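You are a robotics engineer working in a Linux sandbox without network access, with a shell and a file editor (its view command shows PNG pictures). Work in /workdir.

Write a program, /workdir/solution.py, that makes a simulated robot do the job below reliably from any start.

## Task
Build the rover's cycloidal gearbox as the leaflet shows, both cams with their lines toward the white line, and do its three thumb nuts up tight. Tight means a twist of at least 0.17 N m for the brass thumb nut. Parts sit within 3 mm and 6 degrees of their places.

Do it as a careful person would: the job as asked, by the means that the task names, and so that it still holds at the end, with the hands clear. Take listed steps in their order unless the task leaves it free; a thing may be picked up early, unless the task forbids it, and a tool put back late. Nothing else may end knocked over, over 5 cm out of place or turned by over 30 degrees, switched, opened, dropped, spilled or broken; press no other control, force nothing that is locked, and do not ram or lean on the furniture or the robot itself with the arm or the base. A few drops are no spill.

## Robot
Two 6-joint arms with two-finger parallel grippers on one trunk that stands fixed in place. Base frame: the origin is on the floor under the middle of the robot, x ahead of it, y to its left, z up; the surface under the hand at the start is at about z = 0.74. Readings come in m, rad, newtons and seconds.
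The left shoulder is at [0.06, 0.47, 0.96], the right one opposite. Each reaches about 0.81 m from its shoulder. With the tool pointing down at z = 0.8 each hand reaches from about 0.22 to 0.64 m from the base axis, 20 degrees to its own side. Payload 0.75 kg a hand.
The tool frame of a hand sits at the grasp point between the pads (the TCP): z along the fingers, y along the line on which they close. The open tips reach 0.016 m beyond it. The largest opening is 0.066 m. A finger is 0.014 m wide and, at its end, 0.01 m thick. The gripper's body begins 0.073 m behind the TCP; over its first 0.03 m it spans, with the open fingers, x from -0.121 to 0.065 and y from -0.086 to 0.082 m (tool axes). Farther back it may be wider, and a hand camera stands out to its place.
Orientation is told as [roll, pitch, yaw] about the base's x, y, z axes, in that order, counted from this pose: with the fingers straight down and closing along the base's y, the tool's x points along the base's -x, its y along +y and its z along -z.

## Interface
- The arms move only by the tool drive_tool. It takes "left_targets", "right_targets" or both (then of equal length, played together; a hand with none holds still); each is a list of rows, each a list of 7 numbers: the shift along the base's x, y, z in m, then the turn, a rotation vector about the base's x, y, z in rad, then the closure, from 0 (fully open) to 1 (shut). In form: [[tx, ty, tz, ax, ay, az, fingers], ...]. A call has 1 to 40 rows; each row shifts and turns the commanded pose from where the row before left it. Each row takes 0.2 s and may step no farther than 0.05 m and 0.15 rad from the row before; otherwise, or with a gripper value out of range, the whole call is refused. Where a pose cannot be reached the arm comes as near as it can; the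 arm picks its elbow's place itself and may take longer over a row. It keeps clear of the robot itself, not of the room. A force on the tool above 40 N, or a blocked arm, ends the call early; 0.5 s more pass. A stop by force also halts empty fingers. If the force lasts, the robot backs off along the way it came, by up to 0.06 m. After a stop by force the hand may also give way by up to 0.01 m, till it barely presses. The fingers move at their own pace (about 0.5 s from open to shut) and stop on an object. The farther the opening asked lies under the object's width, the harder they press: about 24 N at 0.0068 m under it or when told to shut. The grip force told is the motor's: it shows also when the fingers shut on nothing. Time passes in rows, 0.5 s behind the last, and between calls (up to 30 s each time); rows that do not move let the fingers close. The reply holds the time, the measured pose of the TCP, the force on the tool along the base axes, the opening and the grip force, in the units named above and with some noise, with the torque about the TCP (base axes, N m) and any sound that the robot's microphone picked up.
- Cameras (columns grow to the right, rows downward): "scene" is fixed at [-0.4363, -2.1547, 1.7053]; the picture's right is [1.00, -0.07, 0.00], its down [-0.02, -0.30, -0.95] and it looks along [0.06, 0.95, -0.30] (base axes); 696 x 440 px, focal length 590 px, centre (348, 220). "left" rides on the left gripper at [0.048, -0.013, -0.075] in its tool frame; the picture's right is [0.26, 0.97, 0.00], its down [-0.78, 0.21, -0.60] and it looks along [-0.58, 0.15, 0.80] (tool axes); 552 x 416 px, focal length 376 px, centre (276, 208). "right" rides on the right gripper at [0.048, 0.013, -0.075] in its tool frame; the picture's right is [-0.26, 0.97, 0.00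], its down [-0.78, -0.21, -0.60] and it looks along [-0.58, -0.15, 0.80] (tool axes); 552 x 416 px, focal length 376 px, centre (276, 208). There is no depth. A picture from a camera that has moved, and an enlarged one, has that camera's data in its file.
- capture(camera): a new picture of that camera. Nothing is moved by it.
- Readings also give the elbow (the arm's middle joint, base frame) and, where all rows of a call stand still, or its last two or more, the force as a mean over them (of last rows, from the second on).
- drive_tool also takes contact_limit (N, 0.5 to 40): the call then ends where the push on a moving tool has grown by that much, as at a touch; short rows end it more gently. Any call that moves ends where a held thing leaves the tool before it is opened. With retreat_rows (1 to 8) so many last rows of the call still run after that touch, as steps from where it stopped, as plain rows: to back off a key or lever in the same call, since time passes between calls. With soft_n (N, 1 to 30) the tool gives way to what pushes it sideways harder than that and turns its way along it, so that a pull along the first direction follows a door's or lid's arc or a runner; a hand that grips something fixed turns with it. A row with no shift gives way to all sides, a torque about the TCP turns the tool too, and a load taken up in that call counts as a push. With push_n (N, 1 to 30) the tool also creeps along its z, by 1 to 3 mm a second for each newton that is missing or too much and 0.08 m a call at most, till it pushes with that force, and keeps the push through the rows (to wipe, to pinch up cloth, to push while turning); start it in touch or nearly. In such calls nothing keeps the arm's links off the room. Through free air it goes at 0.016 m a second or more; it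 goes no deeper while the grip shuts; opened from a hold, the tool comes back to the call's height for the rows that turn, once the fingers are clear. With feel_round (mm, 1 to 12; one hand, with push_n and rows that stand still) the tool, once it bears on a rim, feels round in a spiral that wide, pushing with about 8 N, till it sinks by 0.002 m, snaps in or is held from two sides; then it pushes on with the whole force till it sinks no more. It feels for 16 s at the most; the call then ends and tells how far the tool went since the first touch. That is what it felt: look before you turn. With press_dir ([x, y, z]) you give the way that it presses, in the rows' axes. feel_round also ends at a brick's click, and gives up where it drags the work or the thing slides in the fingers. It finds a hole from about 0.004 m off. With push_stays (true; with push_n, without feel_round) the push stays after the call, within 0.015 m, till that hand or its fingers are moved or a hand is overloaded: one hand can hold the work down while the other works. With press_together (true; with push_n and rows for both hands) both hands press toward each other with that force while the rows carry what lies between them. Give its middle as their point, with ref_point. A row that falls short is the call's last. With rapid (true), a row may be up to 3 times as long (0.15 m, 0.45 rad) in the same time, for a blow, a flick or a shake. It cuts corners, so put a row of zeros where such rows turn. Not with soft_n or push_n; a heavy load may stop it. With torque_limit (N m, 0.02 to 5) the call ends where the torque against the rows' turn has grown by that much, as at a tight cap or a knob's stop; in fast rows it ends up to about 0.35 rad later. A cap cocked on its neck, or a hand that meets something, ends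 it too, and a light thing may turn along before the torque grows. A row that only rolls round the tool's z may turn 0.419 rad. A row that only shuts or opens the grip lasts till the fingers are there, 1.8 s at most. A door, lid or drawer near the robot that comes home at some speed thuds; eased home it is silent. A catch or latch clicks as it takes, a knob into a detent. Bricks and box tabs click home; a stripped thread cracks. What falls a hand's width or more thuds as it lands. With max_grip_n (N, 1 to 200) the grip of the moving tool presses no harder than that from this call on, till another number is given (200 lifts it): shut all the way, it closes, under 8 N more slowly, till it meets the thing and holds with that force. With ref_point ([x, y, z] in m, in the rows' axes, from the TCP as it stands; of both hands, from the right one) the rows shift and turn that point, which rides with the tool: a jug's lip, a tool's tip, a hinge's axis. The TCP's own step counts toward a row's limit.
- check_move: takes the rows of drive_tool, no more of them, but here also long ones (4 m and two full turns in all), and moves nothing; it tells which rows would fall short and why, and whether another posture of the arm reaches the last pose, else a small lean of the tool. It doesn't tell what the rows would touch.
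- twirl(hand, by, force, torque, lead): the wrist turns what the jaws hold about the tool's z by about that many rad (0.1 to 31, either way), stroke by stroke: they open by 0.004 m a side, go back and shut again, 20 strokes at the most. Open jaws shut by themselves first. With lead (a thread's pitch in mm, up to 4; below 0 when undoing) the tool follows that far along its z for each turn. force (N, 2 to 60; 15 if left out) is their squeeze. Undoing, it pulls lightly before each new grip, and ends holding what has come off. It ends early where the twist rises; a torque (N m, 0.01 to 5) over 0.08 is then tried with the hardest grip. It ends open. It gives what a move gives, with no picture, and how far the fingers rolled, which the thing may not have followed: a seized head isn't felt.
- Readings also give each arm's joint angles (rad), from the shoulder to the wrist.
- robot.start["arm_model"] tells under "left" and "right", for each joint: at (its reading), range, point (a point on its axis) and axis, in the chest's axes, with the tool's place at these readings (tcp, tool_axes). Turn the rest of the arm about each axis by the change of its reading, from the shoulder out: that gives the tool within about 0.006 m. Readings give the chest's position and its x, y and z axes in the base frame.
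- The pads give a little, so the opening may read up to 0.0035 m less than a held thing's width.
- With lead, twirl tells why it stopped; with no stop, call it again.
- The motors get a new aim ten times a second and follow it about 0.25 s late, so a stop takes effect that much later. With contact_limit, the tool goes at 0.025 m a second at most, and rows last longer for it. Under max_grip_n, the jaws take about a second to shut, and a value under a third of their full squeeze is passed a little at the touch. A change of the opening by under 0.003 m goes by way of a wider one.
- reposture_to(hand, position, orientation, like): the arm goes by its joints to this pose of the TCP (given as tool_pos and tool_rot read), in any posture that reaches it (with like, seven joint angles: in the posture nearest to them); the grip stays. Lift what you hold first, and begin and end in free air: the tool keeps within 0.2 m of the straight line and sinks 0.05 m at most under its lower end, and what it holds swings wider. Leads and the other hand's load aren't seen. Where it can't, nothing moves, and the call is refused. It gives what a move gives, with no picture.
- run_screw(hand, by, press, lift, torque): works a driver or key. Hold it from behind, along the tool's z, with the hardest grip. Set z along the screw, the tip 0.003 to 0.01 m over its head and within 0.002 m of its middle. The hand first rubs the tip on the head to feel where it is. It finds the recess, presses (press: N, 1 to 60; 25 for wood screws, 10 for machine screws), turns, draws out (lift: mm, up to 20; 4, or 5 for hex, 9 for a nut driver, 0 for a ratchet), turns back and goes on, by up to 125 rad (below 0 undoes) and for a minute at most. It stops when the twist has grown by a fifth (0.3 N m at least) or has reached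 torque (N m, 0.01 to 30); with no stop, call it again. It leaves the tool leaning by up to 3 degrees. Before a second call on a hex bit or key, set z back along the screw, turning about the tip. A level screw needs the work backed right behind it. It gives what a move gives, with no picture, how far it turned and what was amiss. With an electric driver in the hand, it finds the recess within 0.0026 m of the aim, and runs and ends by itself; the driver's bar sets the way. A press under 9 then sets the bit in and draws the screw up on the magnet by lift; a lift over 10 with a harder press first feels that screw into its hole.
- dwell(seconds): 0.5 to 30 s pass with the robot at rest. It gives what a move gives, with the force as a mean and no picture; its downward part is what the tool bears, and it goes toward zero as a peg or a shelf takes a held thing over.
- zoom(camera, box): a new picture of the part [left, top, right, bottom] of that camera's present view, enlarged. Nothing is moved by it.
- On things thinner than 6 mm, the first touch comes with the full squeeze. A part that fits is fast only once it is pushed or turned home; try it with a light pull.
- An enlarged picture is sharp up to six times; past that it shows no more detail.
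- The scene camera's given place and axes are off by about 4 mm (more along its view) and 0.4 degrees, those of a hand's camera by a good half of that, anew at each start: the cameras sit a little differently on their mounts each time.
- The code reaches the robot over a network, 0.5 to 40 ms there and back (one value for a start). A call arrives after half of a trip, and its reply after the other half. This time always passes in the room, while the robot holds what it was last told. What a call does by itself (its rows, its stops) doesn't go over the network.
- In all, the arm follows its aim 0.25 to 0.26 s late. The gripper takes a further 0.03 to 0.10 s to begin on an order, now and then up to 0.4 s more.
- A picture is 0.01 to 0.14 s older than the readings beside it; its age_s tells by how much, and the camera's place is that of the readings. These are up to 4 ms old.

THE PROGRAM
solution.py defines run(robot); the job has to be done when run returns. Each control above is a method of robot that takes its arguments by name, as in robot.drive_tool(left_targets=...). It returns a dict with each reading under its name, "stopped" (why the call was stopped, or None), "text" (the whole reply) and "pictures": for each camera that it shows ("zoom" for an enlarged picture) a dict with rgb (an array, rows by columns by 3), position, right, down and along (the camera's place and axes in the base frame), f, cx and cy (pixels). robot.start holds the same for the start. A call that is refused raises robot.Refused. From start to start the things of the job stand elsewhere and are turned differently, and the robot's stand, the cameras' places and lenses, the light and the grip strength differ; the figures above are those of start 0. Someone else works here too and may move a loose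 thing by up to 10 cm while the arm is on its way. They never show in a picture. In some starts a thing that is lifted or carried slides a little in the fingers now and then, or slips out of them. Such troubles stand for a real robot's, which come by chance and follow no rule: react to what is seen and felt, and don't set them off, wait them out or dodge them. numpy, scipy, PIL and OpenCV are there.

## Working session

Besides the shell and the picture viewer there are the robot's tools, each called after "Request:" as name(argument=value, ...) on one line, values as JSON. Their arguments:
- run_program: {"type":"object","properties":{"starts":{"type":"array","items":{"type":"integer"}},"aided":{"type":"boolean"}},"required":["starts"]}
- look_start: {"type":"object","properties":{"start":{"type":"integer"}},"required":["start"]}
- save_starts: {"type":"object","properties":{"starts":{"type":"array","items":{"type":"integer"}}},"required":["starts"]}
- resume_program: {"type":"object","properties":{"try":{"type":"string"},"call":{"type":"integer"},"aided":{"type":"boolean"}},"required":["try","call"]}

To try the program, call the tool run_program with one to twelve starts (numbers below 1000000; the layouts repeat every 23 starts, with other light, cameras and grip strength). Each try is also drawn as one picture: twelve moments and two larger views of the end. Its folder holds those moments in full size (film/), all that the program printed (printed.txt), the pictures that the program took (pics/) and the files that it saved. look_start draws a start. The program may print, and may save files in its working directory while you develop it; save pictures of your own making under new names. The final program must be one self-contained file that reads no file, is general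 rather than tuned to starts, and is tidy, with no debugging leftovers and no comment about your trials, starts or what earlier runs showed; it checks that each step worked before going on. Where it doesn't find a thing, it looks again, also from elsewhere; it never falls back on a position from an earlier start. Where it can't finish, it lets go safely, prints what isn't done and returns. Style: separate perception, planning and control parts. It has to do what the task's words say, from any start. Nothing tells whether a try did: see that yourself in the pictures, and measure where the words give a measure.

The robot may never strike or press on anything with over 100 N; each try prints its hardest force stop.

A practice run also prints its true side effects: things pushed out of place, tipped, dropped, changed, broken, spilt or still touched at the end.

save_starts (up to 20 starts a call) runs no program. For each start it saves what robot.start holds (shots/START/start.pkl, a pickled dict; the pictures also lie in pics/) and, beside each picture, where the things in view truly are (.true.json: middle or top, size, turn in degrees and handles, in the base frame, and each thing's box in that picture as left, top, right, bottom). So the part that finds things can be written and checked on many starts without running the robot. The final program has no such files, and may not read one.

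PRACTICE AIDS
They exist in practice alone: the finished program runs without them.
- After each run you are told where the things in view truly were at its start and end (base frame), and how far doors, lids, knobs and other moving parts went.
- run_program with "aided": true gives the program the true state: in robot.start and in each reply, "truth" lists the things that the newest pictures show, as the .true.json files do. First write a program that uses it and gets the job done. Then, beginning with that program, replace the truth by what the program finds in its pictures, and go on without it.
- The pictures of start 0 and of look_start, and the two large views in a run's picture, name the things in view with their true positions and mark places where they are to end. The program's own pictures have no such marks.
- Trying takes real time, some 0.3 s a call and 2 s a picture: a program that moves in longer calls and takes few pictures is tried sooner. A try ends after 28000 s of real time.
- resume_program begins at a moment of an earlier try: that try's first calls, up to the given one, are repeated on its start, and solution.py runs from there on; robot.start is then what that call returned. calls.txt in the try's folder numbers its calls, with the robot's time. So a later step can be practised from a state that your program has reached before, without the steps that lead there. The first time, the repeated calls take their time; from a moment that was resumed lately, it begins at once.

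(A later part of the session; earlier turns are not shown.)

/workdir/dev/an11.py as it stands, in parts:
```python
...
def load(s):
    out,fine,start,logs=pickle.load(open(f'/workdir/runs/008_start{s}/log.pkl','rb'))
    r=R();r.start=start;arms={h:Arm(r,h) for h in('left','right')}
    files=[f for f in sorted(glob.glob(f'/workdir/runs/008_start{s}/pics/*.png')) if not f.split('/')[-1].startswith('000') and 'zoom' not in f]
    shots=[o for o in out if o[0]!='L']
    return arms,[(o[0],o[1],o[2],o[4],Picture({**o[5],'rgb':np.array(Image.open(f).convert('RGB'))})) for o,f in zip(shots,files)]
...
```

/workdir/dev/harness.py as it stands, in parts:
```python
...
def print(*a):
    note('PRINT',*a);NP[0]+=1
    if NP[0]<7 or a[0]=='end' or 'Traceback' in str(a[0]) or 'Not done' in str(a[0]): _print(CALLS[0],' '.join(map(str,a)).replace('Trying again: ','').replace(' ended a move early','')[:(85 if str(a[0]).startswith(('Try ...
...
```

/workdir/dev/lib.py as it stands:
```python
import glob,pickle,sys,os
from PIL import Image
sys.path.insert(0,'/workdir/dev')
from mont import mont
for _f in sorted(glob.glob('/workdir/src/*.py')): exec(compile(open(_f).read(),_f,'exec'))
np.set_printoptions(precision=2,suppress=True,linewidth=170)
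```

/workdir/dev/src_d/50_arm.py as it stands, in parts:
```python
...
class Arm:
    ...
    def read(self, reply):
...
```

View /workdir/pics/a.png

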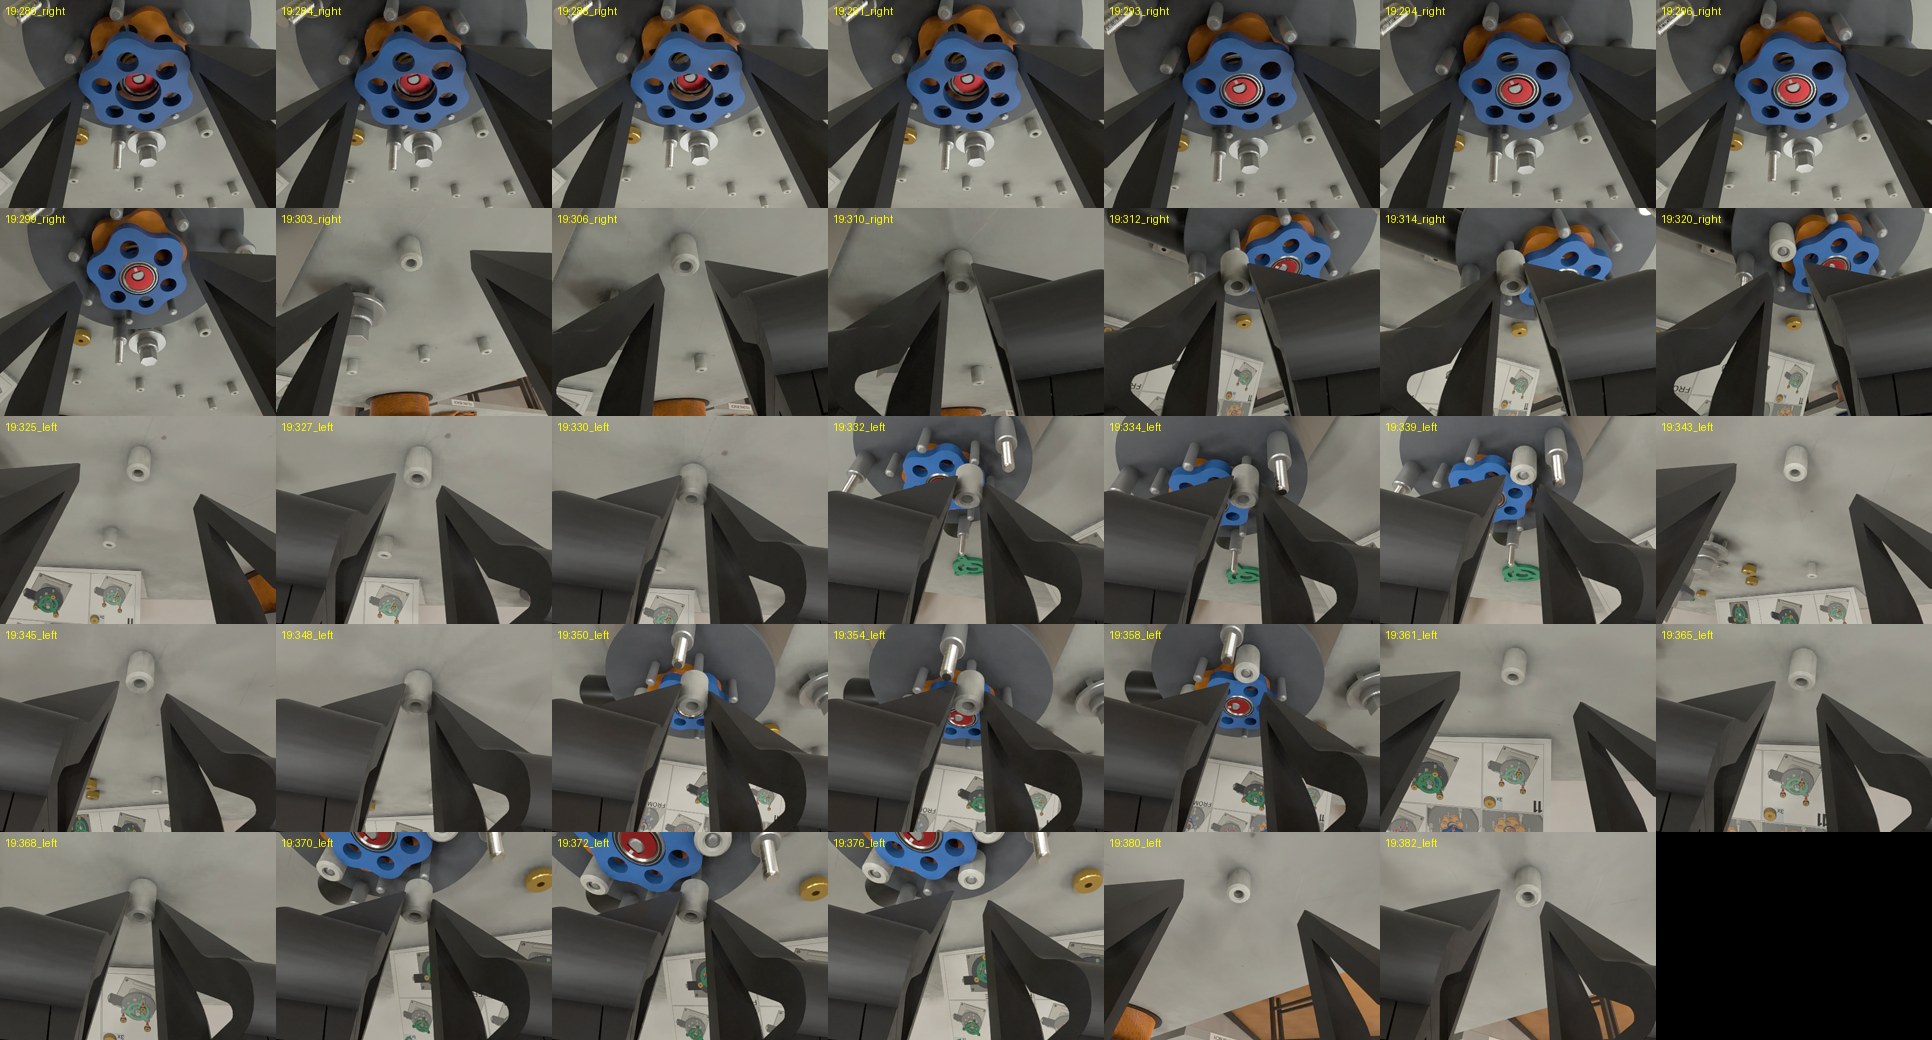

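```bash
cd /workdir && cat dev/cy.py; for r in 047 050 052; do python dev/cy.py $r | grep -v gold | paste - - | cut -c1-100; done; sed -n 1,135p src/44_plan.py
```

```text
import pickle,glob,sys,numpy as np
for r in sorted(glob.glob('/workdir/runs/%s*'%sys.argv[1])):
    L=pickle.load(open(r+'/log.pkl','rb'))[0]
    S={int(l.split()[0]):int(l.split()[2]) for l in open(r+'/notes.txt') if ' STATE ' in l}
    last={};out={k:[] for k in('gold cam','red cam','orange lobed disc','blue lobed disc','output hub')};fresh=set()
    for l in L:
        if l[0]=='call':
            for t in l[4].get('truth') or []:
                p=t['centre']
                if t['name'] in out and p[2]>0.79 and p[2]<0.822: last[t['name']]=t['yaw'];fresh.add(t['name'])
            if l[1] in S:
                for k in out: out[k].append('%4d'%((last[k]+90+30)%60-30) if k in fresh else '   .')
                fresh=set()
    print(r[-11:])
    for k in out:
        if 'cam' in k or len(sys.argv)>2: print('  ',k[:4],''.join(out[k]))
047_start69	   red     .   .   .   1   2   2   2   2   2   2   2   0   0   1   1
047_start70	   red     .   .   .  -1   2   0   0   0   0   0   0   0   0   0   .
047_start71	   red     .   .   .  -1   0   2   2   2   2   2   2   2   2   2   .
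047_start72	   red     .   .
047_start73	   red     .   .   .   0   1  -3   0   1   1   1   2   2   2  -3  -3
047_start74	   red     .   .   .  -1   4   0   0   0   0   0   0   0   0   0   .
047_start76	   red     .   .   .  -1   0   0   0   0   0   0   0   0   0   0   .
047_start77	   red     .   .   .   2   1   0   0   0   0   0   0   0   0   7   7
047_start78	   red     .   .   .   0   5   2   2   2   2   2   2   2   2   2   .
047_start79	   red     .   .   .   2   1  -4  -4  -4  -4  -4  -4  -4  -4  -4   .
50_start100	   red     .   .   .   1   1   1   1   1   1   1   1   4   4   2   2
50_start101	   red     .   .   .   0   1   1   1   1   0   0   0   0   0   0   .
50_start103	   red     .   .   .   2   4   1   1   1   1   1   1   1   1   1   1
50_start115	   red     .   .   .  -1   0   1   2   2   1   1   1   2   2
50_start117	   red     .   .   .   4   0   1   1   1   1   1   1   1   1   1   2
050_start93	   red     .   .   .   0   7   2   2   2   2   2   2   2   2   3   3
050_start95	   red     .   .   .   0   3   0   0   0   0   0   0   0  -2  -3   .
050_start96	   red     .   .   .   0   3  -1  -1  -1  -1  -1  -1  -1  -1  -1  -1
050_start97	   red     .   .   .  -1   4   1   1   1   1   1   1   1   1   1   .
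050_start99	   red     .   .   .   2   0   0   0   0   0   0   0   0   0   0   .
52_start138	   red     .   .   .   1   5   0   0   0   0   0   0   0   0   1   1
52_start139	   red     .   .   .   1   9   0   1   1   1   1   0   0   0   0   0
52_start140	   red     .   .   .   0   0   1   1   1   1   1   1   1   1   1   .
52_start141	   red     .   .   .   0   0  -1  -1  -1  -1   6   6   6   6   .   .
52_start142	   red     .   .   .   0   1   0   0   0   0   0   0   0   0   0   0
52_start143	   red     .   .   .  -2   0   0   0   0   0   0   0   0   0   0   .
52_start144	   red     .   .   .   1   0   0  -1  -1  -1  -1  -1  -1   0   0   0
52_start145	   red     .   .   .   2   0   1   1   1   1   1   1   1   1   1   .
52_start146	   red     .   .   .   0   1   0   0   0   0   0   0   0   0   1   1
52_start147	   red     .   .   .   2   2   0   0   .   0   0   0   0   .   .   .
# ======================================================================================
# Planning: which hand takes which part, and how
# ======================================================================================

CARRY_Z = PLATE_Z + 70.0
STROKE_STEP = 7.5 * DEG
NUT_OPENING = 34.0
TILTS = np.array([-36, -30, -20, -10, 0, 6, 12, 18, 24, 30, 36, 42, 48, 53]) * DEG


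def seat_at(kind, x, y, z, mouth, yaw=0.0, thread=0.0, drop=0.0):
    return Seat(kind, pose_of((x, y, z), yaw=yaw), mouth, thread, drop)


SEATS = [
    seat_at(GOLD_CAM, ECCENTRIC, 0, 0, 15.8),
    seat_at(BEARING, ECCENTRIC, 0, 0, LAYER),
    seat_at(ORANGE_DISC, ECCENTRIC, 0, 0, LAYER, drop=1.5),
    seat_at(RED_CAM, -ECCENTRIC, 0, LAYER, 15.8, drop=1.5),
    seat_at(BEARING, -ECCENTRIC, 0, LAYER, 2 * LAYER, drop=1.5),
    seat_at(BLUE_DISC, -ECCENTRIC, 0, LAYER, 2 * LAYER, drop=1.5),
    *[seat_at(ROLLER, *PINS[k], 0, 21.0, drop=4.5) for k in (0, 3, 5, 2, 4, 1, 6)],
    seat_at(HUB, 0, 0, 1.1, 2 * LAYER, drop=3.0),
    seat_at(COVER, 0, 0, SHOULDER_Z, STUD_TOP, 30 * DEG),
    *[seat_at(NUT, *stud, SHOULDER_Z + LAYER, STUD_TOP - 1, thread=7.0) for stud in STUDS],
]


@dataclass(eq=False)
class Grip:
    """A way to hold a part. Grips of one family differ only by the part's symmetry."""
    kind: Kind
    pose: np.ndarray    # the tool's pose in the part's frame
    width: float
    opening: float      # how far the fingers open on their way down
    tip: float          # the height of the fingertips on the part
    family: int
    cost: float


def pad_place(tilt, tip, top, shallow=False):
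    """The tilted tool's position at which the pads end at the height tip and their part under top is centred on the origin.

    In a shallow grip only a fifth of that part reaches past the origin."""
    pad = np.array([(x, 0, FINGER_END - depth) for x in np.linspace(-PAD_HALF, PAD_HALF, 29) for depth in np.arange(0, 30, 0.5)])
    pad = pad @ hand_turn(0, tilt).T
    lift = tip - pad[:, 2].min()
    covering = pad[pad[:, 2] + lift < top, 0]
    return np.array([-np.quantile(covering, 0.5 + 0.3 * np.sign(tilt)) if shallow else -covering.mean(), 0, lift])


@dataclass
class Hold:
    """Where the pads go on a part: at middle along a heading and aside of it, first and then every step degrees (0 all round).

    They cover the part from the height tip up to top, or else up to its own top."""
    width: float
    opening: float
    tip: float = 1.2
    top: float = np.inf
    first: int = 0
    step: int = 0
    middle: float = 0.0
    aside: float = 0.0
    cost: float = 0.0


def disc_holds(valley):
    """A disc is held across two lobes, either straight opposite or beside a valley."""
    opposite = [Hold(64.2, MAX_OPENING, first=valley, step=60, middle=middle, cost=1.0 + 0.03 * middle ** 2) for middle in (-4, 0, 4)]
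    return opposite + [Hold(58.2, MAX_OPENING, first=valley + 30, step=60, middle=middle, cost=0.01 * (abs(middle) - 10) ** 2)
                       for middle in (-13, -10, -7, 0, 7, 10, 13)]


def fallen_holds(shape, tip, top):
    """A fallen part is best held straight across its axis, but any heading will do to move it."""
    spans = {heading: apply(pose_of(yaw=-heading * DEG) @ shape.frame, shape.upright.points)[:, 1] for heading in range(0, 360, 30)}
    return [Hold(np.ptp(span), np.ptp(span) + 10, tip, top, heading, 360, aside=(span.min() + span.max()) / 2, cost=8 * (heading % 180 > 0))
            for heading, span in spans.items()]


HOLDS = {
    GOLD_CAM: [Hold(17.2, 26)],
    RED_CAM: [Hold(17.2, 26)],
    BEARING: [Hold(25.1, 34)],
    ORANGE_DISC: disc_holds(0),
    BLUE_DISC: disc_holds(30),
    **{disc: [Hold(LAYER, MAX_OPENING, 44, first=90, step=180, aside=aside) for aside in (-22, 22)] for disc in DISCS_ON_EDGE},
    ROLLER: [Hold(16.0, 25, 12.5)],
    LYING_ROLLER: fallen_holds(LYING_ROLLER.shape, 1.2, 12),
    HUB: [Hold(18.9, 29, 32, step=60)],
    LYING_HUB: [Hold(51.0, 61, 14, 30, step=180)],
    COVER: [Hold(18.0, 28, first=first, step=120, middle=middle) for first, middle in ((0, 57), (180, -57))],
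    NUT: [Hold(24.4, NUT_OPENING, 6.0)],
    ASKEW_NUT: fallen_holds(ASKEW_NUT.shape, 4, 16),
    LYING_NUT: fallen_holds(LYING_NUT.shape, 4, 16),
    FLIPPED_NUT: [Hold(24.4, NUT_OPENING, 1.2, 10)],
}


def grips_of(kind, tilts, round_step, lifts=(0,), shallows=(False,)):
    """The grips at each of a kind's holds; the pads may sit higher than the hold has them, by a lift."""
    grips, families = [], {}
    for (number, hold), lift, shallow, tilt in itertools.product(enumerate(HOLDS[kind]), lifts, shallows, tilts):
        tip, top = hold.tip + lift, min(hold.top, kind.shape.top - 0.7)
        if top - tip < 4.2:
            continue
        pose = pose_of(pad_place(tilt, tip, top, shallow) + (hold.middle, hold.aside, 0), hand_turn(0, tilt))
        for heading in range(hold.first, hold.first + 360, hold.step or round_step):
            family = families.setdefault((number, lift, shallow, tilt, heading % round(kind.period / DEG) if kind.period else 0), len(families))
            cost = hold.cost + 0.4 * lift + shallow * (1.5 + 0.6 * lift) + (tilt / 0.5) ** 2
            grips.append(Grip(kind, pose_of(yaw=heading * DEG) @ pose, hold.width, hold.opening, tip, family, cost))
    return grips


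def pushed_over(grip):
    """The tool's pose once a finger has toppled the disc on its edge that this grip straddles to one side."""
    return shifted(grip.pose, (grip.pose[0, 3], 0, 0))


GRIPS = {kind: grips_of(kind, TILTS, 15) for kind in HOLDS}


@dataclass(eq=False)
class Move:
    """One hand takes a part to its seat, or else to one of some (place, cost) on the table."""
    cost: float
    arm: object
    part: Part
    grip: Grip
    taking: float       # the share of the cost that lies in taking the part
    places: list = None


class Planner:
```

```bash
cd /workdir && cat > dev/jump.py <<'EOF'
"""jump.py RUN...: calls at which the true red cam or blue disc turned during the rollers"""
import pickle,glob,sys,numpy as np
for a in sys.argv[1:]:
  for r in sorted(glob.glob('/workdir/runs/%s*'%a)):
    L=pickle.load(open(r+'/log.pkl','rb'))[0];N=open(r+'/notes.txt').read().splitlines()
    S={int(l.split()[2]):int(l.split()[0]) for l in N if ' STATE ' in l}
    if 13 not in S: continue
    last={}
    for l in L:
        if l[0]=='call':
            for t in l[4].get('truth') or []:
                if t['name'] in('red cam','blue lobed disc','orange lobed disc') and t['centre'][2]>0.79:
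                    y=(t['yaw']+120)%60-30;o=last.get(t['name'])
                    if o and S[6]<l[1]<=S[13] and abs(y-o[1])>=(2 if 'cam' in t['name'] else 3): print(r[-12:],t['name'][:6],o[0],'->',l[1],o[1],'->',y,'seat',min(k for k in S if S[k]>=l[1]))
                    last[t['name']]=(l[1],y)
EOF
python dev/jump.py 047 050 052; awk '$1>=395 && $1<=470' runs/052_start141/notes.txt | grep -v housing | cut -c1-150 | head -90
```

```text
/047_start69 red ca 377 -> 378 2.0 -> 0.0 seat 12
/047_start73 red ca 296 -> 297 -3.0 -> 0.0 seat 7
/047_start73 blue l 312 -> 313 0.0 -> 3.0 seat 8
050_start100 red ca 378 -> 379 1.0 -> 4.0 seat 12
/050_start95 red ca 449 -> 498 0.0 -> -2.0 seat 13
/050_start96 blue l 326 -> 327 0.0 -> -4.0 seat 10
052_start141 red ca 392 -> 393 -1.0 -> 2.0 seat 10
052_start141 red ca 393 -> 394 2.0 -> 6.0 seat 10
396  INSPECT roller 0.87 324 [-0.11 -0.3   0.83] [0.12 0.11 0.42]
396 STATE 10
396 MOVE roller left tilt 0 cost 2.77 w 16.00 stage [533. 161.] t=807
399  locate roller 0.85 375 [ 0.6  -1.32  0.08] -16.4 
402  locate roller 0.74 373 [-0.12  0.19  0.03] -26.1 
403  inch [ 1.16 -0.54 -0.38] [-0.03 -0.36  0.04]
404  opening 0.00 15.10 33.30
405  held 0.90 269 [-0.17  0.08 -0.67] [-0.25  0.01  0.  ]
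407  held 0.86 268 [ 0.2  -0.02 -0.28] [-0.01  0.07  0.  ]
409  opening 18.50 18.60 0.00
410 MOVE roller right tilt 6 cost 1.25 w 16.00 seat [332.  46.] t=844
413  locate roller 0.82 375 [ 0.3  -0.54 -0.05] -1.4 
416  locate roller 0.86 374 [-0.05  0.05 -0.  ] -0.1 
417  inch [-0.59 -0.31  1.01] [-0.31  0.1   0.06]
418  opening 0.00 14.60 32.90
419  held 0.85 276 [ 1.29 -0.07  0.41] [ 0.07  0.08 -0.1 ]
421  held 0.90 280 [ 0.27 -0.03 -0.15] [ 0.21  0.5  -0.02]
422  inch [ 0.06 -0.23 -0.34] [ 0.05  0.94 -0.17]
423  held 0.92 279 [ 0.06  0.05 -0.15] [-0.09 -0.05  0.01]
424  sink [-0.07 -0.4   1.36]
425  opening 18.50 18.70 0.00
427  INSPECT roller 0.86 364 [-0.08  0.05  0.31] [ 0.54 -0.01  0.48]
427 STATE 11
427 MOVE roller left tilt 42 cost 4.68 w 16.00 stage [671.  88.] t=871
432  locate roller 0.78 338 [ 1.08 -2.55  0.06] -15.6 
434  locate roller 0.96 335 [-2.32  1.28  1.46] 2.9 
435  inch [2.23 0.22 1.63] [0.37 0.59 0.32]
436  inch [ 0.24  0.13 -4.35] [-0.22  0.17  0.11]
437  inch [-1.62  0.38 -7.08] [0.08 1.17 0.21]
438  inch [-1.11  0.53 -5.4 ] [0.46 1.16 0.03]
439  opening 0.00 14.50 33.20
440  held 0.90 248 [-0.29  0.09  0.22] [-0.2   0.02  0.17]
442  held 0.82 248 [-0.03 -0.1   0.1 ] [ 0.11 -0.09 -0.1 ]
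445  opening 18.50 18.80 0.00
446 MOVE roller right tilt 6 cost 1.19 w 16.00 seat [ 332. -165.] t=905
449  locate roller 0.73 374 [-0.3  -0.46  0.01] 1.9 
451  locate roller 0.86 374 [-0.1   0.23 -0.02] -0.2 
452  inch [ 0.06 -0.56 -0.62] [-0.5   0.53  0.06]
453  opening 0.00 14.50 33.10
454  held 0.86 271 [-0.35 -0.25 -0.05] [ 0.46 -0.19 -0.04]
456  held 0.90 269 [ 0.29 -0.06 -0.11] [ 0.15  0.4  -0.01]
458  inch [0.81 0.53 1.14] [-0.22  0.71 -0.28]
459  inch [ 0.4 -0.   1.6] [ 0.  0. -0.]
460  inch [-1.18 -0.34 -4.73] [-0.1   0.35  0.01]
461  held 0.91 269 [ 0.39  0.02 -0.29] [0.   0.87 0.01]
462  inch [-0.   -0.36 -7.59] [ 0.23  0.13 -0.04]
463  held 0.87 269 [ 0.21  0.1  -0.17] [-0.22  0.43  0.03]
464  sink [-0.76 -0.2  -0.21]
465  opening 18.50 18.40 0.00
467  INSPECT roller 0.86 335 [-0.46 -0.11  0.77] [ 0.13 -0.39  2.64]
467 STATE 12
467 MOVE roller left tilt 54 cost 13.21 w 16.00 stage [595. -45.] t=940
470  locate roller 0.87 324 [ 1.37 -2.    0.42] 0.6 
```

```bash
cd /workdir && awk '$1>=378 && $1<=396' runs/052_start141/notes.txt | cut -c1-150; echo; awk '$1>=366 && $1<=382' runs/050_start100/notes.txt | cut -c1-150; cat > dev/t55.py <<'EOF'
from lib import *
for r,a,b in(('052_start141',388,397),('050_start100',374,382)):
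    L=pickle.load(open(f'/workdir/runs/{r}/log.pkl','rb'))[0]
    for l in L:
        if l[0]=='call' and a<=l[1]<=b:
            print(l[1],l[2],[(t['name'][:3],[round(x*1000) for x in t['centre']],t['yaw']) for t in l[4].get('truth') or [] if t['name'] in('red cam','blue lobed disc','orange lobed disc','ball bearing')],[np.round(l[4].get(s+'_force',0),0) for s in('right',)])
EOF
cd dev; python t55.py | cut -c1-260; sed -n 1,103p ../src/42_room.py
```

```text
381  locate output hu 0.70 187 [ 0.54 -0.25 -0.07] -0.4 
381  locate roller 0.80 375 [-0.56 -0.37 -0.03] -6.6 
383  locate roller 0.85 375 [ 0.16  0.28 -0.09] -4.7 
384  inch [ 0.99  0.65 -0.39] [-0.24 -0.03  0.08]
385  opening 0.00 14.70 32.90
386  held 0.86 280 [-0.06 -0.2  -0.5 ] [ 0.38  0.52 -0.08]
388  held 0.86 279 [ 0.3  -0.08 -0.36] [ 0.26  0.34 -0.05]
388  housing [-0.03  0.06  0.17] [-0.11  0.07  0.  ]
389  inch [ 0.5   0.43 -1.32] [-0.09  0.72  0.07]
390  held 0.88 278 [ 0.12  0.04 -0.27] [-0.01 -0.1   0.  ]
390  housing [-0.22  0.09  0.13] [-0.13  0.06 -0.09]
393  sink [-0.04 -0.19 -2.4 ]
394  opening 18.50 18.90 0.00
396  housing [-0.02 -0.05 -0.  ] [-0.03 -0.02 -0.06]
396  INSPECT roller 0.87 324 [-0.11 -0.3   0.83] [0.12 0.11 0.42]
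396 STATE 10
396 MOVE roller left tilt 0 cost 2.77 w 16.00 stage [533. 161.] t=807

367  locate roller 0.90 374 [ 0.18  0.48 -0.03] -1.2 
368  inch [-0.33 -0.37  0.49] [-0.19  0.31 -0.12]
369  opening 0.00 14.80 30.10
370  held 0.84 277 [-0.24 -0.06 -0.28] [-0.73 -0.44  0.07]
373  held 0.93 277 [ 0.22 -0.02 -0.16] [ 0.14  0.28 -0.02]
373  housing [ 0.04 -0.14  0.04] [ 0.13 -0.03  0.17]
374  inch [-0.73 -0.71  1.17] [-0.54  1.01 -0.22]
375  inch [ 0.51  0.37 -3.71] [-0.04  0.12  0.07]
376  held 0.93 276 [ 0.14  0.07 -0.32] [-0.04 -0.08  0.  ]
376  housing [ 0.06 -0.36 -0.2 ] [0.09 0.04 0.16]
378  sink [-0.13 -0.21 -1.54]
379  opening 18.50 19.00 0.00
381  housing [-0.07 -0.45 -0.14] [0.04 0.17 0.03]
381  INSPECT roller 0.88 345 [-0.32 -0.12  0.51] [ 0.35 -0.03 -0.83]
381 STATE 12
381 MOVE roller left tilt 24 cost 2.85 w 16.00 seat [296. 264.] t=706
388 capture [('bal', [500, -97, 808], 145.0), ('ora', [501, -102, 800], -30.0), ('bal', [500, -102, 800], 154.0), ('blu', [500, -98, 808], -90.0)] [np.int64(0)]
389 drive_tool [('bal', [500, -97, 808], 145.0), ('ora', [501, -102, 800], -30.0), ('bal', [500, -102, 800], 154.0), ('blu', [500, -98, 808], -90.0)] [array([5., 5., 0.])]
390 capture [('bal', [500, -97, 808], 145.0), ('ora', [501, -102, 800], -30.0), ('red', [500, -97, 808], -91.0), ('bal', [500, -102, 800], 154.0), ('blu', [500, -98, 808], -90.0)] [np.int64(0)]
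391 reposture_to [('bal', [500, -97, 808], 145.0), ('ora', [501, -102, 800], -30.0), ('red', [500, -97, 808], -91.0), ('bal', [500, -102, 800], 154.0), ('blu', [500, -98, 808], -90.0)] [array([ 9.,  7., -2.])]
392 drive_tool [('bal', [500, -98, 808], 145.0), ('ora', [500, -102, 800], -31.0), ('red', [500, -98, 808], -91.0), ('bal', [500, -102, 800], 154.0), ('blu', [500, -98, 808], -91.0)] [array([3., 2., 1.])]
393 drive_tool [('bal', [499, -98, 808], 147.0), ('ora', [499, -103, 800], -31.0), ('red', [500, -98, 808], -88.0), ('bal', [500, -102, 800], 154.0), ('blu', [499, -98, 811], -91.0)] [array([3., 3., 0.])]
394 drive_tool [('bal', [500, -98, 808], 150.0), ('ora', [500, -102, 800], -31.0), ('red', [500, -98, 808], -84.0), ('bal', [500, -102, 800], 155.0), ('blu', [500, -97, 811], -93.0)] [array([11.,  9.,  2.])]
395 drive_tool [('bal', [500, -98, 808], 150.0), ('ora', [500, -102, 800], -31.0), ('red', [500, -98, 808], -84.0), ('bal', [500, -102, 800], 155.0), ('blu', [500, -98, 808], -93.0)] [array([ 1.,  1., -1.])]
396 capture [('bal', [500, -98, 808], 150.0), ('ora', [500, -102, 800], -31.0), ('bal', [500, -102, 800], 155.0), ('blu', [500, -98, 808], -93.0)] [np.int64(0)]
397 drive_tool [('bal', [500, -98, 808], 150.0), ('ora', [500, -102, 800], -31.0), ('bal', [500, -102, 800], 155.0), ('blu', [500, -98, 808], -93.0)] [array([-4., -0., -0.])]
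374 drive_tool [('bal', [449, -48, 808], -161.0), ('ora', [449, -53, 800], 90.0), ('red', [450, -48, 808], -89.0), ('bal', [450, -53, 800], 90.0), ('blu', [450, -48, 808], -30.0)] [array([-4., -4., -0.])]
375 drive_tool [('bal', [449, -48, 808], -161.0), ('ora', [449, -53, 800], 90.0), ('red', [450, -48, 808], -89.0), ('bal', [450, -53, 800], 90.0), ('blu', [450, -48, 808], -30.0)] [array([-3., -3., -4.])]
376 capture [('bal', [449, -48, 808], -161.0), ('ora', [449, -53, 800], 90.0), ('red', [450, -48, 808], -89.0), ('bal', [450, -53, 800], 90.0), ('blu', [450, -48, 808], -30.0)] [np.int64(0)]
377 drive_tool [('bal', [449, -48, 808], -161.0), ('ora', [449, -53, 800], 90.0), ('red', [450, -48, 808], -89.0), ('bal', [450, -53, 800], 90.0), ('blu', [450, -48, 808], -30.0)] [array([-7., -7.,  1.])]
378 drive_tool [('bal', [449, -48, 808], -161.0), ('ora', [449, -53, 800], 90.0), ('red', [450, -48, 808], -89.0), ('bal', [450, -53, 800], 89.0), ('blu', [450, -48, 808], -30.0)] [array([-2., -2., -2.])]
379 drive_tool [('bal', [449, -47, 808], -162.0), ('ora', [449, -53, 800], 89.0), ('red', [450, -47, 808], -86.0), ('bal', [450, -53, 800], 90.0), ('blu', [449, -47, 808], -31.0)] [array([-3., -4.,  0.])]
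380 drive_tool [('bal', [449, -47, 808], -162.0), ('ora', [449, -53, 800], 89.0), ('red', [450, -47, 808], -86.0), ('bal', [450, -53, 800], 90.0), ('blu', [449, -47, 808], -31.0)] [array([-5., -6., -2.])]
381 capture [('bal', [449, -47, 808], -162.0), ('ora', [449, -53, 800], 89.0), ('red', [450, -47, 808], -86.0), ('bal', [450, -53, 800], 90.0), ('blu', [449, -47, 808], -31.0)] [np.int64(0)]
382 reposture_to [('bal', [449, -47, 808], -162.0), ('ora', [449, -53, 800], 89.0), ('red', [450, -47, 808], -86.0), ('bal', [450, -53, 800], 90.0), ('blu', [449, -47, 808], -31.0)] [array([-4., -4., -1.])]
# ======================================================================================
# Planning: the room that the hand has
# ======================================================================================

DECK_X, DECK_Z = 179.0, 836.0
PAD_HALF, FINGER_END = 7.0, 16.0
# The gripper's body in the tool frame: x from, x to, half width, z from, z to.
BODY_BOXES = np.array([(-19, 19, 77, -98, -73), (19, 62, 26, -98, -70), (-121, -40, 28, -135, -90), (-35, 35, 30, -135, -115)])
BODY_GAP = 6.0


def outline_points(corners, step):
    return np.vstack([np.linspace(a, b, int(length(b - a) / step) + 1, endpoint=False) for a, b in zip(corners, np.roll(corners, -1, 0))])


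def hand_points():
    """Points on the shut hand, how far each moves with the opening, and the gap that each should keep."""
    groups = []
    for side in (-1, 1):
        groups.append((np.array([(x, side * 5, FINGER_END) for x in (-3.5, 0, 3.5)]), side / 2, 1.2))
        for depth in (0, 3, 6, 9, 12, 16, 20, 24, 29, 34, 40, 47, 55, 65, 75, 85):
            x0, x1, thick = (-PAD_HALF, PAD_HALF, 10) if depth < 34 else (min(-15, -0.33 * depth), max(15, 0.28 * depth), max(25, 0.45 * depth))
            corners = np.c_[bar(x0, x1, thick / 2) + (0, side * thick / 2), np.full(4, FINGER_END - depth)]
            groups.append((outline_points(corners, max(3.6, depth / 9)), side / 2, max(1.2, depth / 16)))
        groups.append((np.array([(x, side * 17.5, FINGER_END - 34) for x in range(-12, 13, 4)]), side / 2, 2.1))
    for x0, x1, half, z0, z1 in BODY_BOXES:
        groups += [(outline_points(np.c_[bar(x0, x1, half), np.full(4, z)], 9), 0, BODY_GAP) for z in np.linspace(z0, z1, 3)]
    groups += [(np.c_[ring(42, step=18), np.full(14, z)], 0, 8) for z in range(-150, -240, -25)]
    return tuple(np.concatenate([np.broadcast_to(group[k], group[0].shape[:None if k == 0 else 1]) for group in groups]) for k in range(3))


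HAND_POINTS, HAND_SPREAD, HAND_GAPS = hand_points()


class Bench:
    """What is known to stand on the table. Until the housing is found, it is sought straight ahead."""

    def __init__(self):
        self.housing, self.parts = pose_of((450, 0, PLATE_Z)), []

    def bodies(self, without=None):
        return [(HOUSING, self.housing)] + [(part.kind.shape, part.pose) for part in self.parts if part is not without]

    def loose(self, kind):
        return [part for part in self.parts if part.kind.upright is kind and part.seat is None]

    def lacks(self, kind):
        return sum(part.kind.upright is kind for part in self.parts) < kind.count

    def part_at(self, seat):
        return next((part for part in self.parts if part.seat is seat), None)

    def neighbours(self, part):
        """The loose parts round a part, the nearest first."""
        gaps = {other: length(other.pose[:2, 3] - part.pose[:2, 3]) - other.kind.shape.radius - part.kind.shape.radius
                for other in self.parts if other is not part and other.seat is None}
        return sorted((other for other in gaps if gaps[other] < 45), key=gaps.get)

    def built(self, part, seats):
        """The bench as it will be with these seats filled and only one part left loose."""
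        later = Bench()
        later.housing, later.parts = self.housing, [part] + [Part(seat.kind, self.housing @ seat.pose, seat=seat) for seat in seats]
        return later

    def room(self, tools, openings, without=None, reach=0.0, slack=0.0):
        """For each tool pose, the least share that the hand keeps of the gaps it should keep, beyond some slack.

        The leaflet leans back from a line behind the housing, and stands behind x = reach at least."""
        openings = np.broadcast_to(openings, len(tools))
        return np.concatenate([self._room(tools[k:k + 50], openings[k:k + 50], without, reach, slack) for k in range(0, len(tools), 50)])

    def _room(self, tools, openings, without, reach, slack):
        local = HAND_POINTS + np.multiply.outer(openings, np.outer(HAND_SPREAD, [0, 1, 0]))
        points = local @ tools[:, :3, :3].transpose(0, 2, 1) + tools[:, None, :3, 3] - np.outer((HAND_GAPS - 1.2) / 3, UP)
        height = points[..., 2] - TABLE_Z
        gaps = np.minimum(3 * height, 0.88 * (max(self.housing[0, 3] + 178, reach) + 0.53 * height - points[..., 0]))
        gaps = np.minimum(gaps, np.maximum(points[..., 0] - DECK_X, points[..., 2] - DECK_Z))
        for shape, pose in [(STAND, self.housing), *self.bodies(without)]:
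            near = points[..., 2] < pose[2, 3] + shape.top + 8
            near[near] = length(points[near][:, :2] - pose[:2, 3]) < shape.radius + 20
            gaps[near] = np.minimum(gaps[near], shape.room(apply(inverse(pose), points[near])))
        return np.minimum(((gaps - slack) / HAND_GAPS).min(1), (self._gap_to_peaks(tools, without) - slack) / BODY_GAP)

    def _gap_to_peaks(self, tools, without):
        """How far the gripper's body keeps from the tops of studs and parts, which could pass between its points."""
        peaks = [*apply(self.housing, np.c_[STUDS, np.full(3, STUD_TOP)]), *(pose[:3, 3] + UP * shape.top for shape, pose in self.bodies(without)[1:])]
        x, y, z = ((peaks - tools[:, None, :3, 3]) @ tools[:, :3, :3]).transpose(2, 0, 1)[..., None]
        x0, x1, half, z0, z1 = BODY_BOXES.T
        return length(np.maximum(np.stack([np.maximum(x0 - x, x - x1), abs(y) - half, np.maximum(z0 - z, z - z1)], -1), 0)).min((1, 2)) - 3

    def free_spots(self, part):
        """Places on the table where the part could stand well clear of all else."""
        radius = part.kind.shape.radius
        spots = self.housing[:2, 3] + list(itertools.product(range(-165, 130, 30), range(-330, 331, 30)))
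        x, y = (spots - self.housing[:2, 3]).T
        clear = (x > radius - 190) & (x < 150 - radius)
        clear &= STAND.room(apply(inverse(self.housing), np.c_[spots, np.full(len(spots), TABLE_Z)])) > radius + 22
        for other in self.parts:
            if other is not part:
                clear &= length(spots - other.pose[:2, 3]) > radius + other.kind.shape.radius + 22
        return spots[clear]
```

```bash
cd /workdir && sed -n 135,349p src/44_plan.py; grep -n "def hand_turn" -A8 src/*.py; grep -n "def strain" -A22 src/40_linkage.py
```

```text
class Planner:
    """Weighs grips by the arm's strain and the hand's room. It shuns the tool poses at which something failed."""

    def __init__(self, arms, bench):
        self.arms, self.bench, self.failures = arms, bench, []

    def strains(self, arm, places, holds, reach=MAX_STRETCH):
        """For each of a part's places and each hold on it, the strain of standing there and of carrying it above."""
        tools = places[..., None, :, :] @ holds
        raised = tools.copy()
        raised[..., 2, 3] += np.maximum(CARRY_Z - places[..., None, 2, 3], 0)
        return arm.strain(tools, reach) + np.where(np.isfinite(arm.strain(raised, reach + 13)), 0, np.inf)

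    def weigh(self, arm, part, place, holds, openings, least_room=0.15, reach=MAX_STRETCH):
        place = shifted(place, UP * max(TABLE_Z - place[2, 3], 0))
        costs = self.strains(arm, place, holds, reach)
        chosen = np.isfinite(costs)
        if chosen.any():
            tools = place @ holds[chosen]
            room = self.bench.room(tools, np.broadcast_to(openings, len(holds))[chosen], part, place[0, 3] + part.kind.shape.radius + 8)
            costs[chosen] += np.where(room > least_room, np.maximum(room, 0.1) ** -2, np.inf)
            for failed in self.failures:
                turned = 3 - np.einsum("nij,ij->n", tools[:, :3, :3], failed[:3, :3])
                costs[chosen] += 3 * np.exp(-turned / 0.3 - (length(tools[:, :2, 3] - failed[:2, 3]) / 25) ** 2)
        return costs

    def costs(self, arm, part, place, leaving=False, grips=None):
        """For each grip, the cost of taking the part from a place or leaving it there."""
        grips = grips or GRIPS[part.kind]
        openings = [min(grip.width + 2, MAX_OPENING) if leaving else grip.opening for grip in grips]
        return self.weigh(arm, part, place, np.array([grip.pose for grip in grips]), openings) + [grip.cost for grip in grips]

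    def release_places(self, seat):
        """The places at and over a seat where a part may be let go, with the cost of the drop."""
        drops = [drop for drop in (0, 1.5, 3, 4.5) if seat.drop <= drop < seat.mouth - seat.pose[2, 3] - seat.thread - 3]
        return [(shifted(self.bench.housing @ seat.pose, UP * (seat.thread + drop)), 0.2 * drop) for drop in drops]

    def table_places(self, part):
        period = part.kind.period
        yaws = np.arange(0, period - 1e-6, min(period / 3, 30 * DEG)) if period else [0.0]
        return np.array([pose_of((*spot, TABLE_Z), yaw=yaw) for spot in self.bench.free_spots(part) for yaw in yaws])

    def pair(self, arm, part, taking, leaving, places=None):
        """The best move, from the costs of each grip at both of its ends."""
        totals = taking + family_best(part.kind, leaving)
        return Move(totals.min(), arm, part, GRIPS[part.kind][totals.argmin()], taking[totals.argmin()], places)

    def staged(self, part, leaving):
        """The best move to a free place on the table, its cost counting the move that follows; leaving is that one's end."""
        kind, places = part.kind, self.table_places(part)
        taking = {arm: self.costs(arm, part, part.pose) for arm in self.arms}
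        holds, own = np.array([grip.pose for grip in GRIPS[kind]]), np.array([grip.cost for grip in GRIPS[kind]])
        hopes = length(places[:, :2, 3] - part.pose[:2, 3]) / 2000 + self.crowding(part, places[:, :2, 3]) / 300
        for some in np.array_split(np.arange(len(places)), 1 + len(places) // 40):
            strains = {arm: self.strains(arm, places[some], holds) + own for arm in self.arms}
            hopes[some] += sum(np.min([(strains[arm] + family_best(kind, end[arm])).min(1) for arm in self.arms], 0) for end in (taking, leaving))
        moves = []
        for count, number in enumerate(np.argsort(hopes)[:80]):
            there = {arm: self.costs(arm, part, places[number]) for arm in self.arms}
            onward = min(self.pair(arm, part, there[arm], leaving[arm]).cost for arm in self.arms)
            for arm in self.arms:
                moves.append(self.pair(arm, part, taking[arm], there[arm], [(places[number], 0)]))
                moves[-1].cost = 0.4 * moves[-1].cost + onward + 1.5
            if count > 10 and min(move.cost for move in moves) < hopes[number] + 4:
                break
        return min(moves, key=lambda move: move.cost)

    def crowding(self, part, spots):
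        """How far other things reach into a hand's length round each spot."""
        near = sum(np.maximum(shape.radius + 90 - length(spots - pose[:2, 3]), 0) for shape, pose in self.bench.bodies(part))
        return near + np.maximum(DECK_X + 170 - spots[:, 0], 0)

    def next_move(self, seat):
        """The best move toward filling a seat, or None. Parts that lie on the gearbox, or that it would hem in, are moved away first."""
        for part in self.bench.parts:
            astray = part.seat is None and (is_perched(part.pose) or part.kind.upright is not seat.kind and self.gets_hemmed_in(part))
            move = self.rescue(part) if astray else None
            if move:
                return move
        parts = [part for part in self.bench.loose(seat.kind) if part.kind is seat.kind]
        if parts:
            return self.best_move(parts, {arm: self.release_places(seat) for arm in self.arms}, True)
        part = self.bench.loose(seat.kind)[0]
        if part.kind in DISCS_ON_EDGE:
            return self.toppling(part)
        return self.best_move([part], {arm: self.righting_places(arm, part) for arm in self.arms}, False)

    def best_move(self, parts, places, seats):
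        """The best move of one of some like parts toward one of each arm's (place, cost), which may be at their seat."""
        leaving = {arm: np.min([self.costs(arm, parts[0], place, True) + cost for place, cost in places[arm]], 0) for arm in self.arms}
        moves = [self.pair(arm, part, self.costs(arm, part, part.pose), leaving[arm], None if seats else places[arm])
                 for part in parts for arm in self.arms]
        best = min(moves, key=lambda move: move.cost)
        if best.cost > (1e6 if best.part.staged else 3 if seats else 8):
            best = min(best, self.staged(best.part, leaving), key=lambda move: move.cost)
        return best if best.cost < (1e6 if best.part.staged else 14 if seats else 25) else self.rescue(best.part)

    def righting_places(self, arm, part):
        """(place, cost) at which a fallen part is one rest nearer to standing, or falls there by itself.

        They lie across the arm's way, so that the hand can tilt far to both sides."""
        shape, spots = part.kind.shape, self.bench.free_spots(part)
        handy = np.argsort(abs(length(spots - arm.linkage.shoulder[:2]) - 450) / 2 + self.crowding(part, spots))[:5]
        places = [pose_of((*spot, TABLE_Z), yaw=arm.linkage.bearing(spot) + yaw * DEG) for spot in spots[handy] for yaw in (-105, -75, 75, 105)]
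        return [(place @ shape.frame_at(part.kind.righted + short * DEG) @ inverse(shape.frame), (short / 8) ** 2)
                for place in places for short in (0, 5, 10, 14)]

    def toppling(self, disc):
        """The best move that pushes a disc over from its edge, toward free room near the housing; or None."""
        grips, ends = GRIPS[disc.kind], np.array([pushed_over(grip) for grip in GRIPS[disc.kind]])
        landings = apply(disc.pose, ends[:, :3, 3] * UP[::-1])[:, :2]
        starting = np.array([self.costs(arm, disc, disc.pose) for arm in self.arms])
        costs = starting + [self.weigh(arm, disc, disc.pose, ends, MAX_OPENING) for arm in self.arms]
        costs += self.crowding(disc, landings) / 100 + length(landings - self.bench.housing[:2, 3]) / 50
        arm, grip = np.unravel_index(costs.argmin(), costs.shape)
        return Move(costs.min(), self.arms[arm], disc, grips[grip], starting[arm, grip]) if np.isfinite(costs.min()) else None

    def gets_hemmed_in(self, part):
        """Whether the part will be much harder to take by its turn than beside the gearbox as it is."""
        if part.staged or not 0 < part.pose[0, 3] - self.bench.housing[0, 3] or abs(part.pose[1, 3] - self.bench.housing[1, 3]) > 200:
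            return False
        turn = max(number for number, seat in enumerate(SEATS) if seat.kind is part.kind.upright)
        now, later = (Planner(self.arms, self.bench.built(part, seats)) for seats in (filter(self.bench.part_at, SEATS), SEATS[:turn]))
        if min(later.costs(arm, part, part.pose).min() for arm in self.arms) < 8:
            return False
        return later.any_grip(part).cost > now.any_grip(part).cost + 2

    def rescue(self, part):
        """A move that gets hold of a part at all, or else of a neighbour that may be in the way; or None."""
        moves = (self.any_grip(each) for each in [part, *self.bench.neighbours(part)])
        return next((move for move in moves if np.isfinite(move.cost)), None)

    def any_grip(self, part):
        """The best move of a part to a free place, from a much finer choice of grips."""
        grips = grips_of(part.kind, np.arange(-39, 61, 3) * DEG, 4, (0, 1.5, 3, 4.5), (False, True))
        costs = np.array([self.costs(arm, part, part.pose, grips=grips) for arm in self.arms])
        arm, grip = np.unravel_index(costs.argmin(), costs.shape)
        return Move(costs.min(), self.arms[arm], part, grips[grip], costs.min(), self.refuges(self.arms[arm], part))

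    def refuges(self, arm, part):
        """Free (place, cost) on the table that are handy for this arm, and not far off for the other."""
        places = self.table_places(part)
        away = {each: length(places[:, :2, 3] - each.linkage.shoulder[:2]) for each in self.arms}
        costs = np.maximum(away[arm] - 500, 0) / 100 + np.max(list(away.values()), 0) / 200
        return [(places[k], costs[k]) for k in np.argsort(costs)[:80]]

    def still_good(self, move):
        """Whether a move's grip suits the part where it has now been seen."""
        cost = self.weigh(move.arm, move.part, move.part.pose, move.grip.pose[None], move.grip.opening)[0]
        return move.grip.kind is move.part.kind and cost + move.grip.cost < 1.3 * move.taking + 0.5

    def placing(self, hand, places):
        """The best of some (place, cost) for the part as it sits in the hand, turned as its symmetry allows.

        Where the fingers reach lower than planned, the place is raised by as much."""
        places = [(shifted(place, UP * max(hand.grip.tip - hand.tip(), 0)), cost) for place, cost in places]
        turns = np.array([pose_of(yaw=yaw) for yaw in np.arange(0, TURN - 1e-6, hand.part.kind.period or 7.5 * DEG)])
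        holds, opening = turns @ inverse(hand.held), min(hand.grip.width + 2, MAX_OPENING)
        costs = np.array([self.weigh(hand, hand.part, place, holds, opening, 0.01, MAX_STRETCH + 4) + cost for place, cost in places])
        if not np.isfinite(costs.min()):
            raise Trouble(f"the {hand.part.kind.name} cannot be put down as it sits in the fingers")
        place, turn = np.unravel_index(costs.argmin(), costs.shape)
        return places[place][0] @ turns[turn]

    def turning(self, nut):
        """The hand that can turn a nut farthest in one stroke, its first pose from the nut's foot, and the stroke's angle."""
        headings, best = np.arange(2 * TURN, 0, -STROKE_STEP), (0.0, None, None, 0.0)
        for arm, tilt in itertools.product(self.arms, TILTS[TILTS >= 0]):
            grip = pose_of(pad_place(tilt, 5.0, 15), hand_turn(0, tilt))
            poses = np.array([pose_of(yaw=heading) @ grip for heading in headings])
            tools = pose_of(apply(self.bench.housing, nut.seat.pose[:3, 3])) @ poses
            possible = (arm.strain(tools, MAX_STRETCH - 6) < 1.2) & (self.bench.room(tools, NUT_OPENING, nut, slack=2) > 1)
            runs, count = ndimage.label(possible)
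            for run in (runs == number + 1 for number in range(count)):
                worth = (run.sum() - 1) / (1 + 2 * tilt)
                if worth > best[0]:
                    best = (worth, arm, poses[run][0], (run.sum() - 1) * STROKE_STEP)
        if best[3] < 0.6:
            raise Trouble("no hand can turn the nut")
        return best[1:]


def view_pose(arm, point, distance, turn):
    """The tool's pose with these axes that has the point in the camera's view, above the fingertips."""
    sight = arm.mount[:3, :3] @ [0, -0.2, 0.98]
    return pose_of(point - turn @ (arm.mount[:3, 3] + sight * distance), turn)


def best_view(arm, bench, point, distance, steepness=2.0, shunned=()):
    """A handy pose from which to look at a point: steeply down, and from another side than the shunned cameras."""
    bearing = arm.linkage.bearing(point)
    poses = np.array([view_pose(arm, point, distance * farther, hand_turn(bearing + heading, tilt, roll)) for farther, heading, tilt, roll in
                      itertools.product((1, 1.25, 1.6), (-0.6, 0, 0.6), np.arange(-0.6, 0.9, 0.15), (0, -0.9, 0.9, -1.8, 1.8, -2.6, 2.6))])
    sights = (poses @ arm.mount)[:, :3, 3] - point
    costs = arm.strain(poses) + steepness * np.arccos(sights[:, 2] / length(sights)) ** 2 + 2 * (length(sights) / distance - 1)
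    costs += 0.08 * (3 - np.einsum("nij,ij->n", poses[:, :3, :3], arm.tool()[:3, :3]))
    passing = point + np.linspace(0, 1, 40)[:, None, None] * sights - bench.housing[:3, 3]
    screened = (length(passing[..., :2]) < 72) & (passing[..., 2] < STUD_TOP)
    costs += 4 * (screened.any(0) & (length(passing[0, :, :2]) > 72))
    for camera in shunned:
        costs += 3 * np.exp(-(length(sights + point - camera[:3, 3]) / (0.6 * distance)) ** 2)
    for k in np.argsort(costs)[:np.isfinite(costs).sum()]:
        if poses[k, 2, 3] > CARRY_Z + 15 and bench.room(poses[k:k + 1], MAX_OPENING, slack=10)[0] > 1:
            return poses[k]
    raise Trouble(f"the {arm.side} arm finds no place to look from")


def family_best(kind, costs):
    """For each grip, the least cost in its family."""
    families = np.array([grip.family for grip in GRIPS[kind]])
    best = np.full(families.max() + 1, np.inf)
    np.minimum.at(best, families, costs)
    return best[families]


src/40_linkage.py:12:def hand_turn(heading, tilt, roll=0.0):
src/40_linkage.py-13-    """The tool's axes with its tip tilted toward a heading; without roll, the camera is on the low side."""
src/40_linkage.py-14-    return rot(UP * heading) @ rot([0, -tilt, 0]) @ rot(UP * roll) @ FINGERS_DOWN
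src/40_linkage.py-15-
src/40_linkage.py-16-
src/40_linkage.py-17-class Linkage:
src/40_linkage.py-18-    """The arm's kinematics, from the model that the robot tells."""
src/40_linkage.py-19-
src/40_linkage.py-20-    def __init__(self, model, chest):
66:    def strain(self, poses, reach, offsets):
67-        """How awkward each of many poses is for the arm; infinite where it cannot take the pose."""
68-        wrist, elbow = self.wrist(poses) - self.shoulder, self.points[ELBOW] - self.shoulder
69-        stretch, flat = length(wrist), length(wrist[..., :2])
70-        upper, fore = length(elbow), length(self.points[WRIST] - self.points[ELBOW])
71-        lift, pitch = (np.arctan2(wrist[..., 2], flat) + sense * np.arccos(np.clip((stretch ** 2 + a ** 2 - b ** 2) / (2 * stretch * a), -1, 1))
72-                       for sense, a, b in ((1, upper, fore), (-1, fore, upper)))
73-        ahead = elbow[:2] @ polar(1, self.bearing(self.points[WRIST]))
74-        stoop = self.rest[SHOULDER] + np.arctan2(elbow[2], ahead) - lift - offsets[SHOULDER] - self.limits[SHOULDER, 1]
75-        out = wrist * [1, 1, 0] / flat[..., None]
76-        forearm = out * np.cos(pitch)[..., None] + UP * np.sin(pitch)[..., None]
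77-        hinge = np.cross(forearm, poses[..., :3, 2])
78-        bend = np.arctan2(length(hinge), dot(forearm, poses[..., :3, 2]))
79-        twist, roll = (np.arccos(np.clip(dot(hinge, axis) / length(hinge), -1, 1)) for axis in (np.cross(UP, out), poses[..., :3, 1]))
80-        possible = (stretch < reach) & (stretch > 230) & (flat > 150) & (stoop < 0.004)
81-        possible &= (bend > 0.15) & (bend < 1.95) & (twist < 1.1) & (roll < 2.8)
82-        straight = (np.maximum(stretch - 550, 0) / 60) ** 2 + (np.maximum(stretch - 578, 0) / 14) ** 2
83-        near_limits = np.maximum(stoop + 0.02, 0) * 200 + np.maximum(0.45 - bend, 0) * 20 + 2.0 * (bend < 0.45)
84-        return np.where(possible, straight + near_limits + 0.4 * twist ** 2 + 0.3 * (roll / 2.8) ** 4, np.inf)
85-
86-    def wrist(self, pose):
87-        return pose[..., :3, 3] - self.hand_length * pose[..., :3, 2]
88-
```

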